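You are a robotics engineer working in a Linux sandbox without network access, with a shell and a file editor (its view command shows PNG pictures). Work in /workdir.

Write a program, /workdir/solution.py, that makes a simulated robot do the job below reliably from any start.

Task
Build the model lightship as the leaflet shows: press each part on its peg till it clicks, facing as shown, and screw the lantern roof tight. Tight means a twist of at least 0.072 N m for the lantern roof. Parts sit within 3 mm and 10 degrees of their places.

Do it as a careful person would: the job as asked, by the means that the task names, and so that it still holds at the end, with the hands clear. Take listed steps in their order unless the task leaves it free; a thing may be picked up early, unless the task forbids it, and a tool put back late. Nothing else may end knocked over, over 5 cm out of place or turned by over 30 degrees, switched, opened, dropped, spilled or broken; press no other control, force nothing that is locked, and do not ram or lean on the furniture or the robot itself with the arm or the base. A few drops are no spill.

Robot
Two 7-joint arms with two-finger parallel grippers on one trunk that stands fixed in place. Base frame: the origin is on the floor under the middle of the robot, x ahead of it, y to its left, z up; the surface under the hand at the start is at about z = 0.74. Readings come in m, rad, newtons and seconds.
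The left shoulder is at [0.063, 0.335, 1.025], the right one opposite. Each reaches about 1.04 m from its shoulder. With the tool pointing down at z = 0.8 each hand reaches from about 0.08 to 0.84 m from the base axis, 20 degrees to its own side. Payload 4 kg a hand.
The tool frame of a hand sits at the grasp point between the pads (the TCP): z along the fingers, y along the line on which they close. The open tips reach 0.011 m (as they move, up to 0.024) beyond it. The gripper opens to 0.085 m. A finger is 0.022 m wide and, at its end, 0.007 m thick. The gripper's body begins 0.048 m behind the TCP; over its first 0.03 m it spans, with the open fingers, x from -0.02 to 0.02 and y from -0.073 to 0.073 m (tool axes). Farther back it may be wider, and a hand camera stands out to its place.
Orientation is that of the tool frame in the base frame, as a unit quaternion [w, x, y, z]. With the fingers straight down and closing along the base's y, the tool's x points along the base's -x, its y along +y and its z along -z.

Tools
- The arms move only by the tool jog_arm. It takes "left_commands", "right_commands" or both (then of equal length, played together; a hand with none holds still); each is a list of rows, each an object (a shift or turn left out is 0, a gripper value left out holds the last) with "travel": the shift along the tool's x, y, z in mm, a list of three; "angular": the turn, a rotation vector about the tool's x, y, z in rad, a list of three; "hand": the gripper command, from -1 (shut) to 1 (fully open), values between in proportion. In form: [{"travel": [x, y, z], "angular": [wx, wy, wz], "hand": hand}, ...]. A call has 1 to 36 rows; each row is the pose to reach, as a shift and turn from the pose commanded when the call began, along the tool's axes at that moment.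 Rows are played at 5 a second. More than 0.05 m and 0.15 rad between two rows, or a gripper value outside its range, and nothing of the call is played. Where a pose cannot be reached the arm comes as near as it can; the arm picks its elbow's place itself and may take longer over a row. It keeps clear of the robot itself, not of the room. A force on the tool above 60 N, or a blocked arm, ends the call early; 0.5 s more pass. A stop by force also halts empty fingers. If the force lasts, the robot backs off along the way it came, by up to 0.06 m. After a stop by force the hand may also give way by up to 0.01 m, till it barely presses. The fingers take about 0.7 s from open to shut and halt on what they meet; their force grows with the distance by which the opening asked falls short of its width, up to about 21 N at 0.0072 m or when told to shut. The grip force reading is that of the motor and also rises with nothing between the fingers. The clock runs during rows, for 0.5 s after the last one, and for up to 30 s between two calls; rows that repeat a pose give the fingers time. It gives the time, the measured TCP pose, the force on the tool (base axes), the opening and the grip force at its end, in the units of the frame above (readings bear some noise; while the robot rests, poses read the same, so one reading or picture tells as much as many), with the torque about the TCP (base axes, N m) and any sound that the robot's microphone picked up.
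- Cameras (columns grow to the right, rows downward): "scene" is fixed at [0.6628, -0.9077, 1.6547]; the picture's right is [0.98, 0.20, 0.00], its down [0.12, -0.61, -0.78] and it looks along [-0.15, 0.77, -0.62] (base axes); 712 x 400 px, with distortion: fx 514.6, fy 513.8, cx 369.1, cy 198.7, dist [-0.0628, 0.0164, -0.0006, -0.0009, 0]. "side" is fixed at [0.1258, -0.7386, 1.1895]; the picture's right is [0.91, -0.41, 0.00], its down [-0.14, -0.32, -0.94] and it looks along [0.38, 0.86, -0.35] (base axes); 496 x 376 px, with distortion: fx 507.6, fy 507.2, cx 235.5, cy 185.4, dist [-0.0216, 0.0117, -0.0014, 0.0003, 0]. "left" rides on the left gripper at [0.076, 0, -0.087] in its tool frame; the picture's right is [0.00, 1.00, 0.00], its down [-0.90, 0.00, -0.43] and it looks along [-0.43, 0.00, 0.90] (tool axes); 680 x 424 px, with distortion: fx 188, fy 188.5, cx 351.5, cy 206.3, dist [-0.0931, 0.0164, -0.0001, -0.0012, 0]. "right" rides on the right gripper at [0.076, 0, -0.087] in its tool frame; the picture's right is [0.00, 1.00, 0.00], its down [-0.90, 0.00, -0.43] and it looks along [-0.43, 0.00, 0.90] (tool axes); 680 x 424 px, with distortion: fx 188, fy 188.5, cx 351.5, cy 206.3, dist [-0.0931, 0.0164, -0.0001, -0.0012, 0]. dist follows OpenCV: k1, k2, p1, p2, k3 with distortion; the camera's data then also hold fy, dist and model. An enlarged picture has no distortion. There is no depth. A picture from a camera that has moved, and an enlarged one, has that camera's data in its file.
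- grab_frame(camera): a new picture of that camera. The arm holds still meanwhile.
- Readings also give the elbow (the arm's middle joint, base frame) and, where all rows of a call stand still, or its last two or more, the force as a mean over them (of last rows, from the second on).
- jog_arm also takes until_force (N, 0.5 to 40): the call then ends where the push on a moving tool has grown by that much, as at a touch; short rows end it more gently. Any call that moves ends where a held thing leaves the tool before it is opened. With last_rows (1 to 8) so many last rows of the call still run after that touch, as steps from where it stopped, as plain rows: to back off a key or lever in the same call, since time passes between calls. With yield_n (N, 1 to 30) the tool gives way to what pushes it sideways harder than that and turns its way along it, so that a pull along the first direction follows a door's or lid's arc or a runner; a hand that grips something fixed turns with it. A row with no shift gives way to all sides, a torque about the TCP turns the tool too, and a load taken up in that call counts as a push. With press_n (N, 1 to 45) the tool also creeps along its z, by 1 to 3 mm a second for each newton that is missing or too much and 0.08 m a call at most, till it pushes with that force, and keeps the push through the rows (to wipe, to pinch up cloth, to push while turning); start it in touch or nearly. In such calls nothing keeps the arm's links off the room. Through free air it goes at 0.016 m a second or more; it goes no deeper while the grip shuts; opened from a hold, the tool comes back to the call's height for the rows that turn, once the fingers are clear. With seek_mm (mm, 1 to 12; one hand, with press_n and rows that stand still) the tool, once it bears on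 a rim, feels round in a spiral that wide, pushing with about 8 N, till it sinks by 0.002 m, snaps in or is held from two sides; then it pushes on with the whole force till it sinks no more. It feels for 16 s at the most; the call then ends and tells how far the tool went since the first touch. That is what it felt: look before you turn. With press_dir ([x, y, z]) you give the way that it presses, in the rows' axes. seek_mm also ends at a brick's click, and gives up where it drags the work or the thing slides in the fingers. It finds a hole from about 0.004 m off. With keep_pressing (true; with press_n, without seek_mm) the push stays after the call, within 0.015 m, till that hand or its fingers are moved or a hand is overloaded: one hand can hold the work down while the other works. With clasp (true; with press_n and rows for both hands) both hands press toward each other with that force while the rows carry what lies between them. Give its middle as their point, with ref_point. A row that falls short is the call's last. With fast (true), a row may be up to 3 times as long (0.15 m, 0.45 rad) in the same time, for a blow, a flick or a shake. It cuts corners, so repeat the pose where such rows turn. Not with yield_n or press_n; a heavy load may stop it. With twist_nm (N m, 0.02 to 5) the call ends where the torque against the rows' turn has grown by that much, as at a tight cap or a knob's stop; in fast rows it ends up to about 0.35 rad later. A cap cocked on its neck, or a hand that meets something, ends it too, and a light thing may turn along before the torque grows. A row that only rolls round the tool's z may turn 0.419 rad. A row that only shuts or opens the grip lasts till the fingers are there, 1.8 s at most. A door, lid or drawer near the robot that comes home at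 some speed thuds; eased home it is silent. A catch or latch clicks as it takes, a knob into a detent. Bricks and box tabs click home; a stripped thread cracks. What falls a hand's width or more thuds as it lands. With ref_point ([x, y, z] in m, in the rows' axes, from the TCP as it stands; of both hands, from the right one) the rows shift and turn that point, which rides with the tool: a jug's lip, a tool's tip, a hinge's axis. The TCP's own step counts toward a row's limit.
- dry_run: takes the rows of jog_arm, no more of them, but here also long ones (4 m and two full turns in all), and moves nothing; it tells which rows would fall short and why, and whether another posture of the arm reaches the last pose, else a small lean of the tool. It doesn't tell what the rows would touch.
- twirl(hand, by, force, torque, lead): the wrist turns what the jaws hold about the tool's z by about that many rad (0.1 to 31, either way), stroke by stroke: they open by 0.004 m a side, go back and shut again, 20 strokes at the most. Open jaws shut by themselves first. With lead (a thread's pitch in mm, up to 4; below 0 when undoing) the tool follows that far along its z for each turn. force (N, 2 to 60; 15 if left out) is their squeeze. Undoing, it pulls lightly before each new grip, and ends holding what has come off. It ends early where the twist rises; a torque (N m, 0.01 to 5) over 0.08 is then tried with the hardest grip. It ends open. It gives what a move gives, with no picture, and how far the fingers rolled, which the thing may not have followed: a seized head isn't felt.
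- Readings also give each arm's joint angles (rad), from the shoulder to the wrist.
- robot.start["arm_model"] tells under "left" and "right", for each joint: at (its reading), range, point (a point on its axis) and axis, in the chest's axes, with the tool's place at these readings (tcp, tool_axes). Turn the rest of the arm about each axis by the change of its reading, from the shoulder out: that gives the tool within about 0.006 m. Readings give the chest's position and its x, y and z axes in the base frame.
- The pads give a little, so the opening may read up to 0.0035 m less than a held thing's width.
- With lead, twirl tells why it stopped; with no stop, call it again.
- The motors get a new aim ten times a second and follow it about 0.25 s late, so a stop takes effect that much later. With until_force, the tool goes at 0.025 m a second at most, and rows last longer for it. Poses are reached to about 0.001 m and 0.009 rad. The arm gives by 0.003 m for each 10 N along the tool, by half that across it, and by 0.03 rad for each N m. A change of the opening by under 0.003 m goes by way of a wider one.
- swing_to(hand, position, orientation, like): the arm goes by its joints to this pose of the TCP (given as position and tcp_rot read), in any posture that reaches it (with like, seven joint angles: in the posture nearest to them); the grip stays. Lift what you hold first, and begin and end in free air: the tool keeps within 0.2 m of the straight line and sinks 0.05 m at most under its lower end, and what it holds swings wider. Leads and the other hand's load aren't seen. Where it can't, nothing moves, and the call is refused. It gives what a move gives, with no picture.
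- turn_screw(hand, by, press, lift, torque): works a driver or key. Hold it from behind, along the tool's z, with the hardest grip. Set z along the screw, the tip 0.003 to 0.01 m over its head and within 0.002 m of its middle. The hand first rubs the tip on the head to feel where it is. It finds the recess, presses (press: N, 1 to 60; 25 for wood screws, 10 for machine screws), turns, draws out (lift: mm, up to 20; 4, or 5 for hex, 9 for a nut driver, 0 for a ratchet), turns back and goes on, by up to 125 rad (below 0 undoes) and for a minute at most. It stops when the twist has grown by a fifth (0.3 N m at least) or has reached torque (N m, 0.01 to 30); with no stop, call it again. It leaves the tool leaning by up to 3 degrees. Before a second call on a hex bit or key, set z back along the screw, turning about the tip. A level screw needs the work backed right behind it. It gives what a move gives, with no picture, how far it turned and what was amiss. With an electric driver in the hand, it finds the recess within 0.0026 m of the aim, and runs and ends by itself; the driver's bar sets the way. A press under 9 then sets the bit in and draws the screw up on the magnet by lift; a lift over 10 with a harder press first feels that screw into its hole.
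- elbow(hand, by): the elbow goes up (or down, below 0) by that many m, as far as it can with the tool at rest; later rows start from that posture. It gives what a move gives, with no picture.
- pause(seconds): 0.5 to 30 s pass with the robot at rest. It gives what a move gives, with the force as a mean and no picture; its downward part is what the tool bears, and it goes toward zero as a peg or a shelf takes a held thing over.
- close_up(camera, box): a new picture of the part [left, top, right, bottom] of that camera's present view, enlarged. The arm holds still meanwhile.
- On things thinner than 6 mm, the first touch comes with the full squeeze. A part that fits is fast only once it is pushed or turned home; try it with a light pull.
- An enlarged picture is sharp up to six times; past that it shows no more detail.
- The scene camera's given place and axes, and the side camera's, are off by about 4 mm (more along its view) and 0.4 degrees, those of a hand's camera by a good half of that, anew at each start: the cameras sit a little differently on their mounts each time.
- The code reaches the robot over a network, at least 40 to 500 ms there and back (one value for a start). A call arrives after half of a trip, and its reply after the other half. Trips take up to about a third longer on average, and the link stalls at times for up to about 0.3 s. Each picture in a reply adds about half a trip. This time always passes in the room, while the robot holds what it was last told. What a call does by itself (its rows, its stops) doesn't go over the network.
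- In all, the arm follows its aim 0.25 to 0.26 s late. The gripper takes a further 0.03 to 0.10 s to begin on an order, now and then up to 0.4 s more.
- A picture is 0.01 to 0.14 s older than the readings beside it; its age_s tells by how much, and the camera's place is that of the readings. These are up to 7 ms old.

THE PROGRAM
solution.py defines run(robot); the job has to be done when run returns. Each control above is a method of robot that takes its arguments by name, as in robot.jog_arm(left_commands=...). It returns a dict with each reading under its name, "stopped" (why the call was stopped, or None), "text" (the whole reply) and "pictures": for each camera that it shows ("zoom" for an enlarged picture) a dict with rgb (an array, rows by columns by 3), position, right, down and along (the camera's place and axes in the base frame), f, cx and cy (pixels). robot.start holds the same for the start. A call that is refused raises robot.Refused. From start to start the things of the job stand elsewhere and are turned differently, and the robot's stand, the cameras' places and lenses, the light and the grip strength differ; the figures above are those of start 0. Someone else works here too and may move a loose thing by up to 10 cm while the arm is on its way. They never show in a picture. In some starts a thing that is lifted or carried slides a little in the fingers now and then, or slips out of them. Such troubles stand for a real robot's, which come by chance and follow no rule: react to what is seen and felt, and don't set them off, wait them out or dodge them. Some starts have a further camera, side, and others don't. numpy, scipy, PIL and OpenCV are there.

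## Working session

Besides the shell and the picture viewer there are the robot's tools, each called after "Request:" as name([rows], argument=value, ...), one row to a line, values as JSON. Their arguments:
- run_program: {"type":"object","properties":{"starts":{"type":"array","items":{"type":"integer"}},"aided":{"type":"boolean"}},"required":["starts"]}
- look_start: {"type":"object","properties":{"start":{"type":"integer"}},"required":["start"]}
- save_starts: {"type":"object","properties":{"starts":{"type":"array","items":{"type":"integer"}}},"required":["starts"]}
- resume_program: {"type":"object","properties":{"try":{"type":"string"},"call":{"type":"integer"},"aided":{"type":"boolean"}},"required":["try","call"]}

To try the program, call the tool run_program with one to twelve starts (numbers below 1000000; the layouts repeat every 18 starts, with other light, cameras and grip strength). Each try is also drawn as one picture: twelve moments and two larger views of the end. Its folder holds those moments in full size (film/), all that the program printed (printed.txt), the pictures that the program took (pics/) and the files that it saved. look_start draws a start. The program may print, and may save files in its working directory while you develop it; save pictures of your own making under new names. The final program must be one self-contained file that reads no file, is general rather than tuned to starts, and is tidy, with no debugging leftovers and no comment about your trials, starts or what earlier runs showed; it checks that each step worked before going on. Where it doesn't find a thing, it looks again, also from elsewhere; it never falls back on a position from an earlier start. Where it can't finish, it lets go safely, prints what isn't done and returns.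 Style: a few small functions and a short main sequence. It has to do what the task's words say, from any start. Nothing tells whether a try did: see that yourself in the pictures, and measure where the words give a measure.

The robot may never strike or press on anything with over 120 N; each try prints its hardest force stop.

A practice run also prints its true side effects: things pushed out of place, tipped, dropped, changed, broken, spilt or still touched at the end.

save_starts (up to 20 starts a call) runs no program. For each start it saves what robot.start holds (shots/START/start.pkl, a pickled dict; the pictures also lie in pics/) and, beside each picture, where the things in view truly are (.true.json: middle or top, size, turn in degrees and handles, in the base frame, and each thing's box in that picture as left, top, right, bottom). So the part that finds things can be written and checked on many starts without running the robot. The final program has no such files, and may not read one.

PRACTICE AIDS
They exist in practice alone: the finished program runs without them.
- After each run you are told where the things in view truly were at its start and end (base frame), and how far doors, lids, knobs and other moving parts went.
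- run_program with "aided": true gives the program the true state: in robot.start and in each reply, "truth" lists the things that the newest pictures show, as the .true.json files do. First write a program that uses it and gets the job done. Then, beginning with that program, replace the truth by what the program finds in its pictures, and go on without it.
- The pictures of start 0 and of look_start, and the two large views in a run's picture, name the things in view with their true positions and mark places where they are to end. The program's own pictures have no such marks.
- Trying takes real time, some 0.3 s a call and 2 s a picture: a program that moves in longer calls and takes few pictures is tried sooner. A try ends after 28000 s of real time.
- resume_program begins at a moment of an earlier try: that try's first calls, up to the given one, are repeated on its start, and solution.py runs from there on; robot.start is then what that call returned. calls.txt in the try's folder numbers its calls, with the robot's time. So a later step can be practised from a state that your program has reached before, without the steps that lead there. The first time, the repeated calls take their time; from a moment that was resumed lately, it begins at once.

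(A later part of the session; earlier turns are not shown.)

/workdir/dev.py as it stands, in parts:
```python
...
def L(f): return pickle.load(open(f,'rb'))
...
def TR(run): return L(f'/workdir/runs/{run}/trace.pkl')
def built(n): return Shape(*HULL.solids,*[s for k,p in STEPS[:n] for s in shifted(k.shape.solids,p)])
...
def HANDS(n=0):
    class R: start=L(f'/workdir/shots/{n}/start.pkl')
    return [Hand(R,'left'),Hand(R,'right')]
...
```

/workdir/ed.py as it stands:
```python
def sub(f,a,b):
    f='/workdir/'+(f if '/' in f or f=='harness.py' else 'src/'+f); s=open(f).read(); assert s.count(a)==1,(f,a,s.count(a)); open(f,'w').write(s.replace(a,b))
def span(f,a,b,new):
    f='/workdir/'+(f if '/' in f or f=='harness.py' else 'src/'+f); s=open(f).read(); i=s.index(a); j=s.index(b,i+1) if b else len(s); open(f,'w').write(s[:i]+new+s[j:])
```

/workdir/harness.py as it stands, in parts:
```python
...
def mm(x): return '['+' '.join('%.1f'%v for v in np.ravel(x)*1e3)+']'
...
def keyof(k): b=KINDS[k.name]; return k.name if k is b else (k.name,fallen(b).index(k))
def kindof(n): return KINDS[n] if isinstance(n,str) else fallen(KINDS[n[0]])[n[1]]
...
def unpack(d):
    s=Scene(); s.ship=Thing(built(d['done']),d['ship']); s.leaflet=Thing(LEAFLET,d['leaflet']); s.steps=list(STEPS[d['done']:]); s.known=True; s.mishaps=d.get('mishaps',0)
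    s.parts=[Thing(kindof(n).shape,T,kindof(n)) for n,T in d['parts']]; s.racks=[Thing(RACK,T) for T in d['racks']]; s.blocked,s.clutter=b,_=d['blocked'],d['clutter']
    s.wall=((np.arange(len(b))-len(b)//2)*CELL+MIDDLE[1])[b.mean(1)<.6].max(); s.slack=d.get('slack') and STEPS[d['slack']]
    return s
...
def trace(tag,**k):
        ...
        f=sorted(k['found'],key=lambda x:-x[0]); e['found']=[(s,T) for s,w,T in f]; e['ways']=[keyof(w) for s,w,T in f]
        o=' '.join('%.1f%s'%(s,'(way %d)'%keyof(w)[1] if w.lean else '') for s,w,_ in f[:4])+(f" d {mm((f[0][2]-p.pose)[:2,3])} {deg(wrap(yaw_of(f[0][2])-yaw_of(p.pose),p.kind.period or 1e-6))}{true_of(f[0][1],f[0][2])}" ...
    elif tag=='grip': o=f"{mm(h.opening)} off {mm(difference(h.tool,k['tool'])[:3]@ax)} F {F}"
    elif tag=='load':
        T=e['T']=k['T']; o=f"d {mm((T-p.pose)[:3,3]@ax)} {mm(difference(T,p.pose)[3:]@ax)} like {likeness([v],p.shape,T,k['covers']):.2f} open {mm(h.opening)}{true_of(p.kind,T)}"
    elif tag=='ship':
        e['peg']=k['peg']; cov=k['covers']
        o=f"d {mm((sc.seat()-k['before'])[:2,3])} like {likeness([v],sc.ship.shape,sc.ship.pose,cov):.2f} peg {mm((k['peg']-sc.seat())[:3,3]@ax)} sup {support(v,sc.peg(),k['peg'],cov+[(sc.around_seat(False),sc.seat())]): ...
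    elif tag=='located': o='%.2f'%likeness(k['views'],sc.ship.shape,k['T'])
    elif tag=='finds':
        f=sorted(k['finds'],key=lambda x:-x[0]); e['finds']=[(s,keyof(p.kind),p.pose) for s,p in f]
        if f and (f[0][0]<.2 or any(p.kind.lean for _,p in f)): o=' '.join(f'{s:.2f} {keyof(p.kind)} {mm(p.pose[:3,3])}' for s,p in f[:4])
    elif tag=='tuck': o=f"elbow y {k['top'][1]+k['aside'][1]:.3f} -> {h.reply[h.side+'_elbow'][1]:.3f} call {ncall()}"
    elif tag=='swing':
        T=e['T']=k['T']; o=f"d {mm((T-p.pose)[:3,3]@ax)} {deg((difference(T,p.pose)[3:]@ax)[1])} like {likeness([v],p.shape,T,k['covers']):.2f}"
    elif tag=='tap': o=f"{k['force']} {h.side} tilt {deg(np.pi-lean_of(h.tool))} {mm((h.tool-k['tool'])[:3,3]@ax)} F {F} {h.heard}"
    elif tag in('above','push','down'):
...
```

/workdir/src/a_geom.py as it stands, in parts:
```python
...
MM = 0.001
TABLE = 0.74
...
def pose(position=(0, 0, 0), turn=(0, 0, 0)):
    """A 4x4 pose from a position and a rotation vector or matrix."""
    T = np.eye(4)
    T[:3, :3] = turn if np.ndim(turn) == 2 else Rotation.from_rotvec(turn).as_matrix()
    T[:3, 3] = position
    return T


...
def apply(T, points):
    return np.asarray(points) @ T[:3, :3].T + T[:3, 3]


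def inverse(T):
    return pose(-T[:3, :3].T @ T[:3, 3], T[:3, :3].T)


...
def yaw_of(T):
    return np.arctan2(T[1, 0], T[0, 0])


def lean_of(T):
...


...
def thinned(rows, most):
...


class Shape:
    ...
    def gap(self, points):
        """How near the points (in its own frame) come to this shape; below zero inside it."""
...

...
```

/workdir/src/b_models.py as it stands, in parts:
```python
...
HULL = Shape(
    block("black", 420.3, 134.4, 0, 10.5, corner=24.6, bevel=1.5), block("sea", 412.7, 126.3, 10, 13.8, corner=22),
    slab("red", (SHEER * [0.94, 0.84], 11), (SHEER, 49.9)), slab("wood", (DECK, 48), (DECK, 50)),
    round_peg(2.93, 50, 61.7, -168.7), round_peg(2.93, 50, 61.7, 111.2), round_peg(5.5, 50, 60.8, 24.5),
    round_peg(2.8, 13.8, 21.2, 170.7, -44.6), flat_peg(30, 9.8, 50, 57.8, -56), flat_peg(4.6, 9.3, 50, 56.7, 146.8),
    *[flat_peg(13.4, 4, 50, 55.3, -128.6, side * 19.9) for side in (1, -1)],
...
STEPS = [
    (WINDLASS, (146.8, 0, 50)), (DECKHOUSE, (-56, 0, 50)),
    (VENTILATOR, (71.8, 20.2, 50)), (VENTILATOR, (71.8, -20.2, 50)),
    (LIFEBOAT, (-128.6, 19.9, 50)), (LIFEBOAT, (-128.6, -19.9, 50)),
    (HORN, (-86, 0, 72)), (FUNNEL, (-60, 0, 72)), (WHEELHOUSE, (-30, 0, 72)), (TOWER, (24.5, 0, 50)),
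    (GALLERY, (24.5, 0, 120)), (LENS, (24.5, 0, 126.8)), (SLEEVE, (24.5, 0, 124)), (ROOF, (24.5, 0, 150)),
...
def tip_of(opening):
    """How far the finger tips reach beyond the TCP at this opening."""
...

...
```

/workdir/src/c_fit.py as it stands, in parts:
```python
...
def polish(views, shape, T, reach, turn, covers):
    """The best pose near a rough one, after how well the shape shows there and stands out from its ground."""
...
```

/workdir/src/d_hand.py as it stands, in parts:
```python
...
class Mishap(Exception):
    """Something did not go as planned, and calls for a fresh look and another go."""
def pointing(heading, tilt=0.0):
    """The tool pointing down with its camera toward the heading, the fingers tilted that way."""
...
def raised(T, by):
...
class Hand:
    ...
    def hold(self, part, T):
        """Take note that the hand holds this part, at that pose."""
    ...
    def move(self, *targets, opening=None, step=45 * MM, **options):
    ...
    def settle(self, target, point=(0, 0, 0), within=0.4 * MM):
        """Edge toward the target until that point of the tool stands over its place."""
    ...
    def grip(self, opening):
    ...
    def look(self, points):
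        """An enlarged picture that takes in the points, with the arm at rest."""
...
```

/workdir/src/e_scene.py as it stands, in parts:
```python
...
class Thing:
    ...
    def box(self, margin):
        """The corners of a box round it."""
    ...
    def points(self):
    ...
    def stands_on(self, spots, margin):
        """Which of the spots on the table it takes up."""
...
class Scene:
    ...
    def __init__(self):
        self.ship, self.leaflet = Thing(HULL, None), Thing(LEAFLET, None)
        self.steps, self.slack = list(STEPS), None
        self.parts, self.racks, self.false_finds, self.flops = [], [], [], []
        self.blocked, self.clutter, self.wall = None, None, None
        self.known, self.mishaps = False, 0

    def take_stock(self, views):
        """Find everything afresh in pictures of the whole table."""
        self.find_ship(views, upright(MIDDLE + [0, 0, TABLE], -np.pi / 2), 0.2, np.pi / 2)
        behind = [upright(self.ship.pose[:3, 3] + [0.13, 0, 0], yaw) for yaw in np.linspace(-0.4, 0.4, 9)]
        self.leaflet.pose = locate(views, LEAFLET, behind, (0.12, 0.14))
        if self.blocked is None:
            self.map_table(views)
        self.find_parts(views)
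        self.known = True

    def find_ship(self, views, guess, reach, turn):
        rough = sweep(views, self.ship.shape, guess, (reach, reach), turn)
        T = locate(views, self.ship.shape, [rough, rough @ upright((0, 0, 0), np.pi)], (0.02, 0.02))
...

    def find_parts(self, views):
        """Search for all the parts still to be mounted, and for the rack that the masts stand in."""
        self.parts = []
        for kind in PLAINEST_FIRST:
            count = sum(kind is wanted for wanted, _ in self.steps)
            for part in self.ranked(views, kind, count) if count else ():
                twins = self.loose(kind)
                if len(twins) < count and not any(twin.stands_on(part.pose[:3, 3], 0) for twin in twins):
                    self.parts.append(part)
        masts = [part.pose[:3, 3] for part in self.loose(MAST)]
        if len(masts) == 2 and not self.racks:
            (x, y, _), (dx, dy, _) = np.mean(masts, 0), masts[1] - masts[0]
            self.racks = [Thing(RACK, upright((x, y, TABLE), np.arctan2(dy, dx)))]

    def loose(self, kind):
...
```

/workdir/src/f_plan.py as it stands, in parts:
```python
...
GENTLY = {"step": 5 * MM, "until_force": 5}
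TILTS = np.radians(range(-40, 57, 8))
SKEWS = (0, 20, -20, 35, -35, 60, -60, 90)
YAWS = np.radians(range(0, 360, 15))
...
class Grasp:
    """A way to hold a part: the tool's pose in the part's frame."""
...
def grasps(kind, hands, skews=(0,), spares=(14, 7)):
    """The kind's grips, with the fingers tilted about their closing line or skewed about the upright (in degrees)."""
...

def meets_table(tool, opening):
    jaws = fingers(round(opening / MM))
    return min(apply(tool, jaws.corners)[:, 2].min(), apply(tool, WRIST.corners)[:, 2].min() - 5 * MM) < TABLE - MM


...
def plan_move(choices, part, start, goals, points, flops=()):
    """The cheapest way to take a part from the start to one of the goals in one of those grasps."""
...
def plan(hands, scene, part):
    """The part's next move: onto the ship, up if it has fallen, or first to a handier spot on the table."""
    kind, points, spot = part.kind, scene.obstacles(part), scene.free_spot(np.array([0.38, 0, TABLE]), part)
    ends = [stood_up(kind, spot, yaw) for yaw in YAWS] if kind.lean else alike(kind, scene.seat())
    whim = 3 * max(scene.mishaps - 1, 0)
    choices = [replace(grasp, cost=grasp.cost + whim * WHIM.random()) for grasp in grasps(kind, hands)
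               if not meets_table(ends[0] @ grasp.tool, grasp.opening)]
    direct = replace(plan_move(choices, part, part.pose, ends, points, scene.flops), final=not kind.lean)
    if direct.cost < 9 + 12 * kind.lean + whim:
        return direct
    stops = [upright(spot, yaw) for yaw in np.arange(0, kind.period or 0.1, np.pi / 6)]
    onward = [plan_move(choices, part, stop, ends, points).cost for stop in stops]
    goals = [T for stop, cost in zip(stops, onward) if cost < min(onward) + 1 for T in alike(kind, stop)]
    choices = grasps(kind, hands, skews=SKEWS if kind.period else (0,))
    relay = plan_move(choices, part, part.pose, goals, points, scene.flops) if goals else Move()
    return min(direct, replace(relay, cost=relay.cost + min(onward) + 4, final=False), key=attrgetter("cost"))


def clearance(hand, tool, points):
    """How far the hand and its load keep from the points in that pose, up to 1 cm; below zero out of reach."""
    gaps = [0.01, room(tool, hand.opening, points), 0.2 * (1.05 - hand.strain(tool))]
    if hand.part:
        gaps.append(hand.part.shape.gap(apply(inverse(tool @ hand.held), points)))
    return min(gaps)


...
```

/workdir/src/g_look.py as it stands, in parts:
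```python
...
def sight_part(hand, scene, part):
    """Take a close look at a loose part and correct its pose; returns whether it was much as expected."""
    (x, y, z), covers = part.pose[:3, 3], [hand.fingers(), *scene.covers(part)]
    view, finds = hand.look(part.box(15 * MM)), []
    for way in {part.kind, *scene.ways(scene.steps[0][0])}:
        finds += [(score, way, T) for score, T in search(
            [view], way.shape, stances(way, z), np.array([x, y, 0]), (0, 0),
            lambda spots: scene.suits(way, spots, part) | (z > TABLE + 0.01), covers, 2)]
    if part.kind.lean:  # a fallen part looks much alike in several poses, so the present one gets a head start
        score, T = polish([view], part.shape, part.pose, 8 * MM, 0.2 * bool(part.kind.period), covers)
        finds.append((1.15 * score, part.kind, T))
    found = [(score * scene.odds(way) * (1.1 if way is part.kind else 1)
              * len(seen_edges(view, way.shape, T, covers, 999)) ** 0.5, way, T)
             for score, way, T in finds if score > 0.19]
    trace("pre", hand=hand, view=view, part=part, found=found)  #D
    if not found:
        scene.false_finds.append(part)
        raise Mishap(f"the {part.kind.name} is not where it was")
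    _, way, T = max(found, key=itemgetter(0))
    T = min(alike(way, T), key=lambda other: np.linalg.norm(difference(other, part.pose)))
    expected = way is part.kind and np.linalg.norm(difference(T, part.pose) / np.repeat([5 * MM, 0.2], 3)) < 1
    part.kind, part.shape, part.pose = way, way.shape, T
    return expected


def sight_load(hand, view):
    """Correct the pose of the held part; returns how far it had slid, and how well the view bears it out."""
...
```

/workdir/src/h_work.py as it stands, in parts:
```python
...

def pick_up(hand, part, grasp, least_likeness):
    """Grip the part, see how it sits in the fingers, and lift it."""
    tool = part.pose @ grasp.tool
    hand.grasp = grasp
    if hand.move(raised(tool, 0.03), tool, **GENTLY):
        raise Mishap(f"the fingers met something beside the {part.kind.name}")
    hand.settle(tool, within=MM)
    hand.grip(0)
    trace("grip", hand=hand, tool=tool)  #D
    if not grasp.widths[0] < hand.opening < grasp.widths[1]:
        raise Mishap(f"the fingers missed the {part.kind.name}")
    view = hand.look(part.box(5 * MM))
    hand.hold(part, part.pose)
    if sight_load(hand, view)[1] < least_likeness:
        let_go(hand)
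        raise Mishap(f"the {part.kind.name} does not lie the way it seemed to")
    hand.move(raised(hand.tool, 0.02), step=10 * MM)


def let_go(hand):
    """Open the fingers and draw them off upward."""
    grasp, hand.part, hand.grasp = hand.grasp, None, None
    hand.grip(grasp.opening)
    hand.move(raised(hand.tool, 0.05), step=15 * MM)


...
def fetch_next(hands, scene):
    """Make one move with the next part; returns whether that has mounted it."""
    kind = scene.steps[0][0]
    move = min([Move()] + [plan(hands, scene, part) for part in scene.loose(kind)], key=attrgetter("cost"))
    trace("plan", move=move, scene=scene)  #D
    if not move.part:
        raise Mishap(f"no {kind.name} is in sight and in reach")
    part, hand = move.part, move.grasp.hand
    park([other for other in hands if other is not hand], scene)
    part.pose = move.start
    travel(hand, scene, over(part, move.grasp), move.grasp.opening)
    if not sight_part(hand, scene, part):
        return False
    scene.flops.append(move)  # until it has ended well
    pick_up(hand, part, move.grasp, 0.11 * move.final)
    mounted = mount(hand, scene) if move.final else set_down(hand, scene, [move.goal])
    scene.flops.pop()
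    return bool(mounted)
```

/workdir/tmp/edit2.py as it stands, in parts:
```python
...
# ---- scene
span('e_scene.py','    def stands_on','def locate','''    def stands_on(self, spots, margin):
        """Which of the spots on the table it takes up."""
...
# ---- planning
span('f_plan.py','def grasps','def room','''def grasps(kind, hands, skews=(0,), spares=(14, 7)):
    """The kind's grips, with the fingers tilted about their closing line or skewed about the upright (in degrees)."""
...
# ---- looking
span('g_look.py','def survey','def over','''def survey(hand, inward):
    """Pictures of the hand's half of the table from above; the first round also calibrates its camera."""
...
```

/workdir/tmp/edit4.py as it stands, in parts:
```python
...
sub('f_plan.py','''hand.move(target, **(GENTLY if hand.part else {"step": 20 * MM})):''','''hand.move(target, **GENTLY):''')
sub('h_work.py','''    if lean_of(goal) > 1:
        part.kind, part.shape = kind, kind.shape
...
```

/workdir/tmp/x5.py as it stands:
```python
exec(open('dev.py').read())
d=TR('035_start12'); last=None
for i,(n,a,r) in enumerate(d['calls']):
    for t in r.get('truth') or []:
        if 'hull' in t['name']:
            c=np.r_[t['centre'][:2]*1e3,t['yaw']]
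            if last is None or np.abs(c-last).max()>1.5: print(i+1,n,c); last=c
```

```bash
cd /workdir && sed -i "s/t\['centre'\]\[:2\]\*1e3/np.array(t['centre'][:2])*1e3/" tmp/x5.py && python tmp/x5.py; cat > tmp/x7.py <<'E'
# plans for the landed parts
exec(open('dev.py').read())
hands=HANDS()
for s,n,c,tilt,ship,f in L(f'tmp/land{sys.argv[1]}.pkl'):
    d=TR(f'035_start{s}') if s!=globals().get('s_') else d; s_=s
    sc=unpack([e for e in d['trace'] if e['tag']=='scene'][0]['scene']); sc.ship.pose=ship; sc.steps=list(STEPS[n:]); sc.mishaps=1
    x,key,T=min(f[:3],key=lambda e:np.linalg.norm(apply(e[2],kindof(e[1]).shape.middle)[:2]-c[:2])>.01); w=kindof(key); p=Thing(w.shape,T,w)
    sc.ship.shape=built(n)
    if sc.ship.shape.gap(apply(inverse(ship),p.points()[p.points()[:,2]>T[2,3]+.003]))<-.003 and T[2,3]>TABLE+.03: sc.ship.shape=HULL; sc.steps=[STEPS[n]]; tag='(bare)'
    else: tag=''
    later={k.name for k,_ in STEPS[n+1:]}-{w.name}; sc.parts=[q for q in sc.parts if q.kind.name in later and np.linalg.norm(q.pose[:2,3]-T[:2,3])>.04]+[p]
    t0=time.time(); m=plan(hands,sc,p); g=m.grasp
    print(s,key,(apply(inverse(ship),c)*1e3).round(),tilt,tag,'%.0fs'%(time.time()-t0),*(['NONE'] if g is None else ['cost %.1f'%m.cost,g.hand.side,'up' if lean_of(m.goal)>.1 else 'final' if m.final else 'relay','tilt %.0f'%np.degrees(np.pi-lean_of(g.tool)),'open %.0f'%(g.opening*1e3),'head %.0f'%np.degrees(yaw_of(m.start@g.tool))]),flush=True)
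E
export OMP_NUM_THREADS=1 OPENBLAS_NUM_THREADS=1; (python tmp/x7.py 15 > tmp/a.txt 2>&1 & python tmp/x7.py 12 > tmp/b.txt 2>&1; wait); cat tmp/a.txt tmp/b.txt
```

```text
1 swing_to [487.  72. -89.]
122 jog_arm [496.  71. -92.]
15 deckhouse [-84.  13.  70.] 15 (bare) 1s cost 10.7 left final tilt 24 open 54 head -69
15 ('fog horn', 3) [-107.  -77.   13.] 125  52s cost 59.8 left relay tilt 8 open 39 head 19
15 lantern roof [  5. -14.  62.] 0 (bare) 0s cost 0.1 left final tilt 0 open 44 head -45
15 funnel [-64. -19.  71.] 0 (bare) 0s cost 0.0 left final tilt 0 open 33 head -15
15 ('ventilator', 0) [ 59. -77.   7.] 90  91s cost 60.9 left relay tilt 8 open 50 head -1
15 ('ventilator', 1) [115. -49.  21.] 89  45s cost 48.1 left relay tilt 8 open 50 head -166
15 ('windlass', 1) [145. -38.  26.] 90  2s cost 13.8 left up tilt 8 open 23 head -2
16 ('beacon lens', 0) [ 54. -77.   7.] 90  1s cost 14.0 left up tilt 32 open 30 head 4
16 deckhouse [-72. -82.  24.] 19  5s NONE
16 ('fog horn', 4) [-173.   18.   59.] 68  22s cost 27.9 left up tilt 24 open 32 head -22
16 lantern sleeve [155.  34.  27.] 0  13s NONE
16 light tower [ 18. -39. 103.] 0  0s cost 0.2 right final tilt 0 open 38 head 30
16 wheelhouse [-36. -25.  61.] 0 (bare) 0s cost 6.5 left final tilt 0 open 40 head 1
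16 windlass [137. -39.  24.] 0  7s cost 15.6 right final tilt 8 open 30 head 14
12 deckhouse [-130.  -87.   15.] 0  4s NONE
12 lifeboat [-108.  -59.   25.] 118  8s cost 30.8 left relay tilt 0 open 54 head -20
12 lifeboat [-140.  -57.   21.] 85  8s cost 30.9 left relay tilt 0 open 54 head -20
12 funnel [-70. -34.  71.] 0  2s cost 4.4 left final tilt 8 open 33 head 0
12 ('ventilator', 0) [ 88. -89.   7.] 90  13s cost 24.9 left relay tilt 0 open 23 head -70
12 ('ventilator', 0) [ 74. -51.  21.] 89  11s cost 25.0 left relay tilt 0 open 23 head -70
13 beacon lens [ 26. -27.  59.] 0  15s NONE
13 ('fog horn', 2) [-125.  -90.    9.] 90  18s cost 21.0 left relay tilt 0 open 25 head -53
13 ('funnel', 2) [-54. -74.  18.] 119  11s cost 29.4 left relay tilt 0 open 33 head -10
13 ventilator [ 74. -52.  31.] 0  16s cost 42.0 left relay tilt 8 open 28 head -168
13 ventilator [62. 15. 67.] 0  0s cost 3.3 left final tilt 8 open 28 head -1
13 ('wheelhouse', 0) [-20. -86.  16.] 162  3s cost 5.7 right up tilt 8 open 40 head 1
13 windlass [16. 56. 24.] 0  17s cost 32.7 left relay tilt 8 open 33 head 2
```

```bash
cd /workdir && cat > tmp/ed1.py <<'E'
from ed import *
# --- things that were there all along
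sub('e_scene.py','''        self.blocked, self.clutter, self.wall = None, None, None
''','''        self.blocked, self.clutter, self.wall = None, None, None
        self.first_views, self.first_parts = [], []
''')
sub('e_scene.py','''        self.find_parts(views)
        self.known = True
''','''        self.find_parts(views)
        if not self.first_views:
            self.first_views, self.first_parts = views, [replace(part) for part in self.parts]
        self.known = True
''')
sub('e_scene.py','''    def find_parts(self, views):''','''    def is_stranger(self, views, find):
        """Whether what passes for a part that has got elsewhere is some other thing, which was there all along."""
        strayed = find.kind.lean or find.pose[2, 3] > TABLE + 0.01 or any(
            move.part.kind.name == find.kind.name for move in self.flops)
        if not strayed or any(map(find.resembles, self.first_parts)):
            return False
        then, now = (polish(seen, find.shape, find.pose, 2 * MM, 0, ())[0] for seen in (self.first_views, views))
        trace("stranger", part=find, then=then, now=now)  #D
        return then > 0.6 * now

    def find_parts(self, views):''')
sub('e_scene.py','''                twins = self.loose(kind)
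                if len(twins) < count and not any(twin.stands_on(part.pose[:3, 3], 0) for twin in twins):
                    self.parts.append(part)
''','''                twice = any(twin.stands_on(part.pose[:3, 3], 0) for twin in self.loose(kind))
                if len(self.loose(kind)) < count and not twice and not self.is_stranger(views, part):
                    self.parts.append(part)
''')
sub('harness.py',"    elif tag=='located':","    elif tag=='stranger': o=f\"{keyof(p.kind)} {mm(p.pose[:3,3])} then {k['then']:.2f} now {k['now']:.2f}\"\n    elif tag=='located':")
sub('g_look.py','for score, way, T in finds if score > 0.19]','for score, way, T in finds if score > 0.19 * 0.9 ** scene.mishaps]')
# --- last-resort grips
sub('f_plan.py','''def meets_table(''','''def pinches(kind, hands):
    """Whatever grips get hold of a bit of the part: the last resort in a tight spot."""
    cloud = thinned(kind.shape.cloud, 1500)
    for heading, tilt in product(YAWS[YAWS < max(kind.period - 0.01, 0.01)], TILTS[1::2]):
        turn = pointing(heading, tilt)
        x, y, z = (cloud @ turn).T
        for across, depth in product(np.arange(x.min() - 4 * MM, x.max() + 6 * MM, 4 * MM),
                                     np.arange(z.min() + 6 * MM, z.max(), 4 * MM)):
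            inset = np.minimum(11 * MM - np.abs(x - across), depth - z)
            passed, held = y[inset > -MM], inset > 2 * MM
            if held.sum() > 8 and 0.07 > np.ptp(y[held]) > max(0.8 * np.ptp(passed), 7 * MM):
                tip, width = turn @ [across, (passed.min() + passed.max()) / 2, depth], np.ptp(y[held])
                lever = np.linalg.norm((cloud[held].mean(0) - kind.shape.centre)[:2])
                cost = 12 * abs(tilt) + 0.5 * lever / MM - 3 * np.log(held.mean())
                if tip[2] > 1.5 * MM + 11 * MM * abs(np.sin(tilt)):
                    tool, opening = pose(tip - turn[:, 2] * tip_of(width), turn), np.ptp(passed) + 9 * MM
                    yield from (Grasp(hand, tool, (0.5 * width, opening - 2 * MM), opening, cost) for hand in hands)


def meets_table(''')
span('f_plan.py','    choices = grasps(kind, hands, skews=SKEWS','def clearance','''    if not goals:
        return direct
    relay = plan_move(grasps(kind, hands, SKEWS if kind.period else (0,)), part, part.pose, goals, points, scene.flops)
    if min(direct.cost, relay.cost) > 35:
        pinch = plan_move(pinches(kind, hands), part, part.pose, goals, np.vstack([points, part.points()]), scene.flops)
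        relay = min(relay, replace(pinch, cost=pinch.cost + 15), key=attrgetter("cost"))
    return min(direct, replace(relay, cost=relay.cost + min(onward) + 4, final=False), key=attrgetter("cost"))


''')
# --- picking up
span('h_work.py','def pick_up(','def let_go','''def pick_up(hand, part, grasp, may_touch):
    """Grip the part and lift it; returns how well the picture of it in the fingers bears out its pose."""
    tool = part.pose @ grasp.tool
    hand.grasp = grasp
    if not hand.move(raised(tool, 0.03), tool, **GENTLY):
        hand.settle(tool, within=MM)
    elif may_touch and hand.tool[2, 3] < tool[2, 3] + 12 * MM:
        hand.move(raised(hand.tool, 2 * MM))
    else:
        raise Mishap(f"the fingers met something beside the {part.kind.name}")
    hand.grip(0)
    trace("grip", hand=hand, tool=tool)  #D
    if not grasp.widths[0] < hand.opening < grasp.widths[1]:
        raise Mishap(f"the fingers missed the {part.kind.name}")
    view = hand.look(part.box(5 * MM))
    hand.hold(part, part.pose)
    score = sight_load(hand, view)[1]
    if hand.move(raised(hand.tool, 0.02), **GENTLY):
        let_go(hand)
        raise Mishap(f"the {part.kind.name} does not come free")
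    return score


''')
sub('h_work.py','''    pick_up(hand, part, move.grasp, 0.11 * move.final)
''','''    if pick_up(hand, part, move.grasp, may_touch=not move.final) < 0.11 and move.final:
        print(f"the {kind.name} does not lie the way it seemed to")
        return False
''')
E
PYTHONPATH=. python tmp/ed1.py; export OMP_NUM_THREADS=1 OPENBLAS_NUM_THREADS=1
sed -i "s/^    x,key,T=min/    if len(sys.argv)>2 and not any(a in f[0][1][0] if type(f[0][1]) is tuple else a in f[0][1] for a in sys.argv[2].split(',')): continue\n    x,key,T=min/; s/'head %.0f'%np.degrees(yaw_of(m.start@g.tool))/'head %.0f'%np.degrees(yaw_of(m.start@g.tool)),'w %.0f'%(g.widths[0]*1e3),'tip',(apply(g.tool,[0,0,tip_of(g.opening)])*1e3).round()/" tmp/x7.py
(python tmp/x7.py 15 deckh,sleeve,horn > tmp/a.txt 2>&1 & python tmp/x7.py 12 deckh,lens,vent > tmp/b.txt 2>&1; wait); cat tmp/a.txt tmp/b.txt
```

```text
15 deckhouse [-84.  13.  70.] 15 (bare) 1s cost 10.7 left final tilt 24 open 54 head -69 w 26 tip [ 4. -0. 11.]
15 ('fog horn', 3) [-107.  -77.   13.] 125  78s cost 45.2 left relay tilt 0 open 41 head -6 w 13 tip [ 2. -9.  6.]
16 deckhouse [-72. -82.  24.] 19  62s cost 35.3 left relay tilt 0 open 71 head -2 w 30 tip [-1. -2. 27.]
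16 ('fog horn', 4) [-173.   18.   59.] 68  23s cost 27.9 left up tilt 24 open 32 head -22 w 11 tip [3. 0. 7.]
16 lantern sleeve [155.  34.  27.] 0  45s cost 31.9 right relay tilt 0 open 34 head -15 w 13 tip [ 7. -0. 13.]
12 deckhouse [-130.  -87.   15.] 0  41s cost 36.2 left relay tilt 0 open 71 head -17 w 30 tip [-1. -1. 27.]
12 ('ventilator', 0) [ 88. -89.   7.] 90  12s cost 24.9 left relay tilt 0 open 23 head -70 w 8 tip [-15.  -0.   2.]
12 ('ventilator', 0) [ 74. -51.  21.] 89  10s cost 25.0 left relay tilt 0 open 23 head -70 w 8 tip [-15.  -0.   2.]
13 beacon lens [ 26. -27.  59.] 0  43s cost 34.4 right relay tilt 16 open 25 head -180 w 8 tip [ 2. -0.  6.]
13 ventilator [ 74. -52.  31.] 0  77s cost 28.8 left relay tilt 0 open 23 head -168 w 7 tip [ 0. -8.  4.]
13 ventilator [62. 15. 67.] 0  0s cost 3.3 left final tilt 8 open 28 head -1 w 9 tip [ 0.  2. 13.]
```

```bash
cd /workdir; ls; ls src; wc -l src/*.py; cat fin.sh; cat allfake.sh
```

```text
allfake.sh
ba.py
cfg.json
colours.py
dev.py
ed.py
exp1.py
exp2.py
exp3.py
fake.py
fin.sh
fit3.py
fit3b.py
fithull.py
fithull2.py
fitparts.py
harness.py
lay.py
lg.sh
lib0.py
mk.sh
mkfound.py
mont.py
pads.py
pfit.py
pics
runfake.py
runs
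short.sh
shots
solution.py
src
src_old1
src_old2
src_old3
src_old4
src_old5
src_old6
start0
tground.py
tmp
tplan.py
tsearch.py
v
a_geom.py
b_models.py
c_fit.py
d_hand.py
e_scene.py
f_plan.py
g_look.py
h_work.py
z_main.py
  183 src/a_geom.py
  192 src/b_models.py
  261 src/c_fit.py
  178 src/d_hand.py
  244 src/e_scene.py
  257 src/f_plan.py
  128 src/g_look.py
  228 src/h_work.py
   49 src/z_main.py
 1720 total
cd /workdir; cat src/*.py | grep -v "#D$" > solution.py; rm -f cfg.json; python -c "import solution"; wc -l solution.py
export OMP_NUM_THREADS=1 OPENBLAS_NUM_THREADS=1
cd /workdir; echo "$@" | tr ' ' '\n' | xargs -P2 -I{} sh -c 'python fake.py {} > tmp/fake{}.txt 2>&1'
for n in "$@"; do echo "--- $n"; grep -v "^   [a-z]" tmp/fake$n.txt | grep -B1 -v "^== .* final" | grep -v "^--" | cut -c1-400; done
```

```bash
cd /workdir; bash fin.sh; python tmp/lint.py | tail -20; wc -l solution.py
```

```text
1697 solution.py
unused local peg around_seat
unused local tool repeats
unused local spot plan
unused local body skimming
unused local relief skimming
unused local hand sight_ship
unused local spot free_hands
unused local back viewpoint
attr once aboard
attr once centroid
attr once coloured
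attr once edge_points
attr once find_parts
attr once finds
attr once is_stranger
attr once layer
attr once map_table
attr once ranked
attr once skin_points
121 [(25, 'search'), (23, 'press_slack'), (22, 'sight_part'), (22, 'holds'), (20, 'plan'), (20, 'pick_up'), (20, 'mount'), (20, 'map_table')]
1697 solution.py
```

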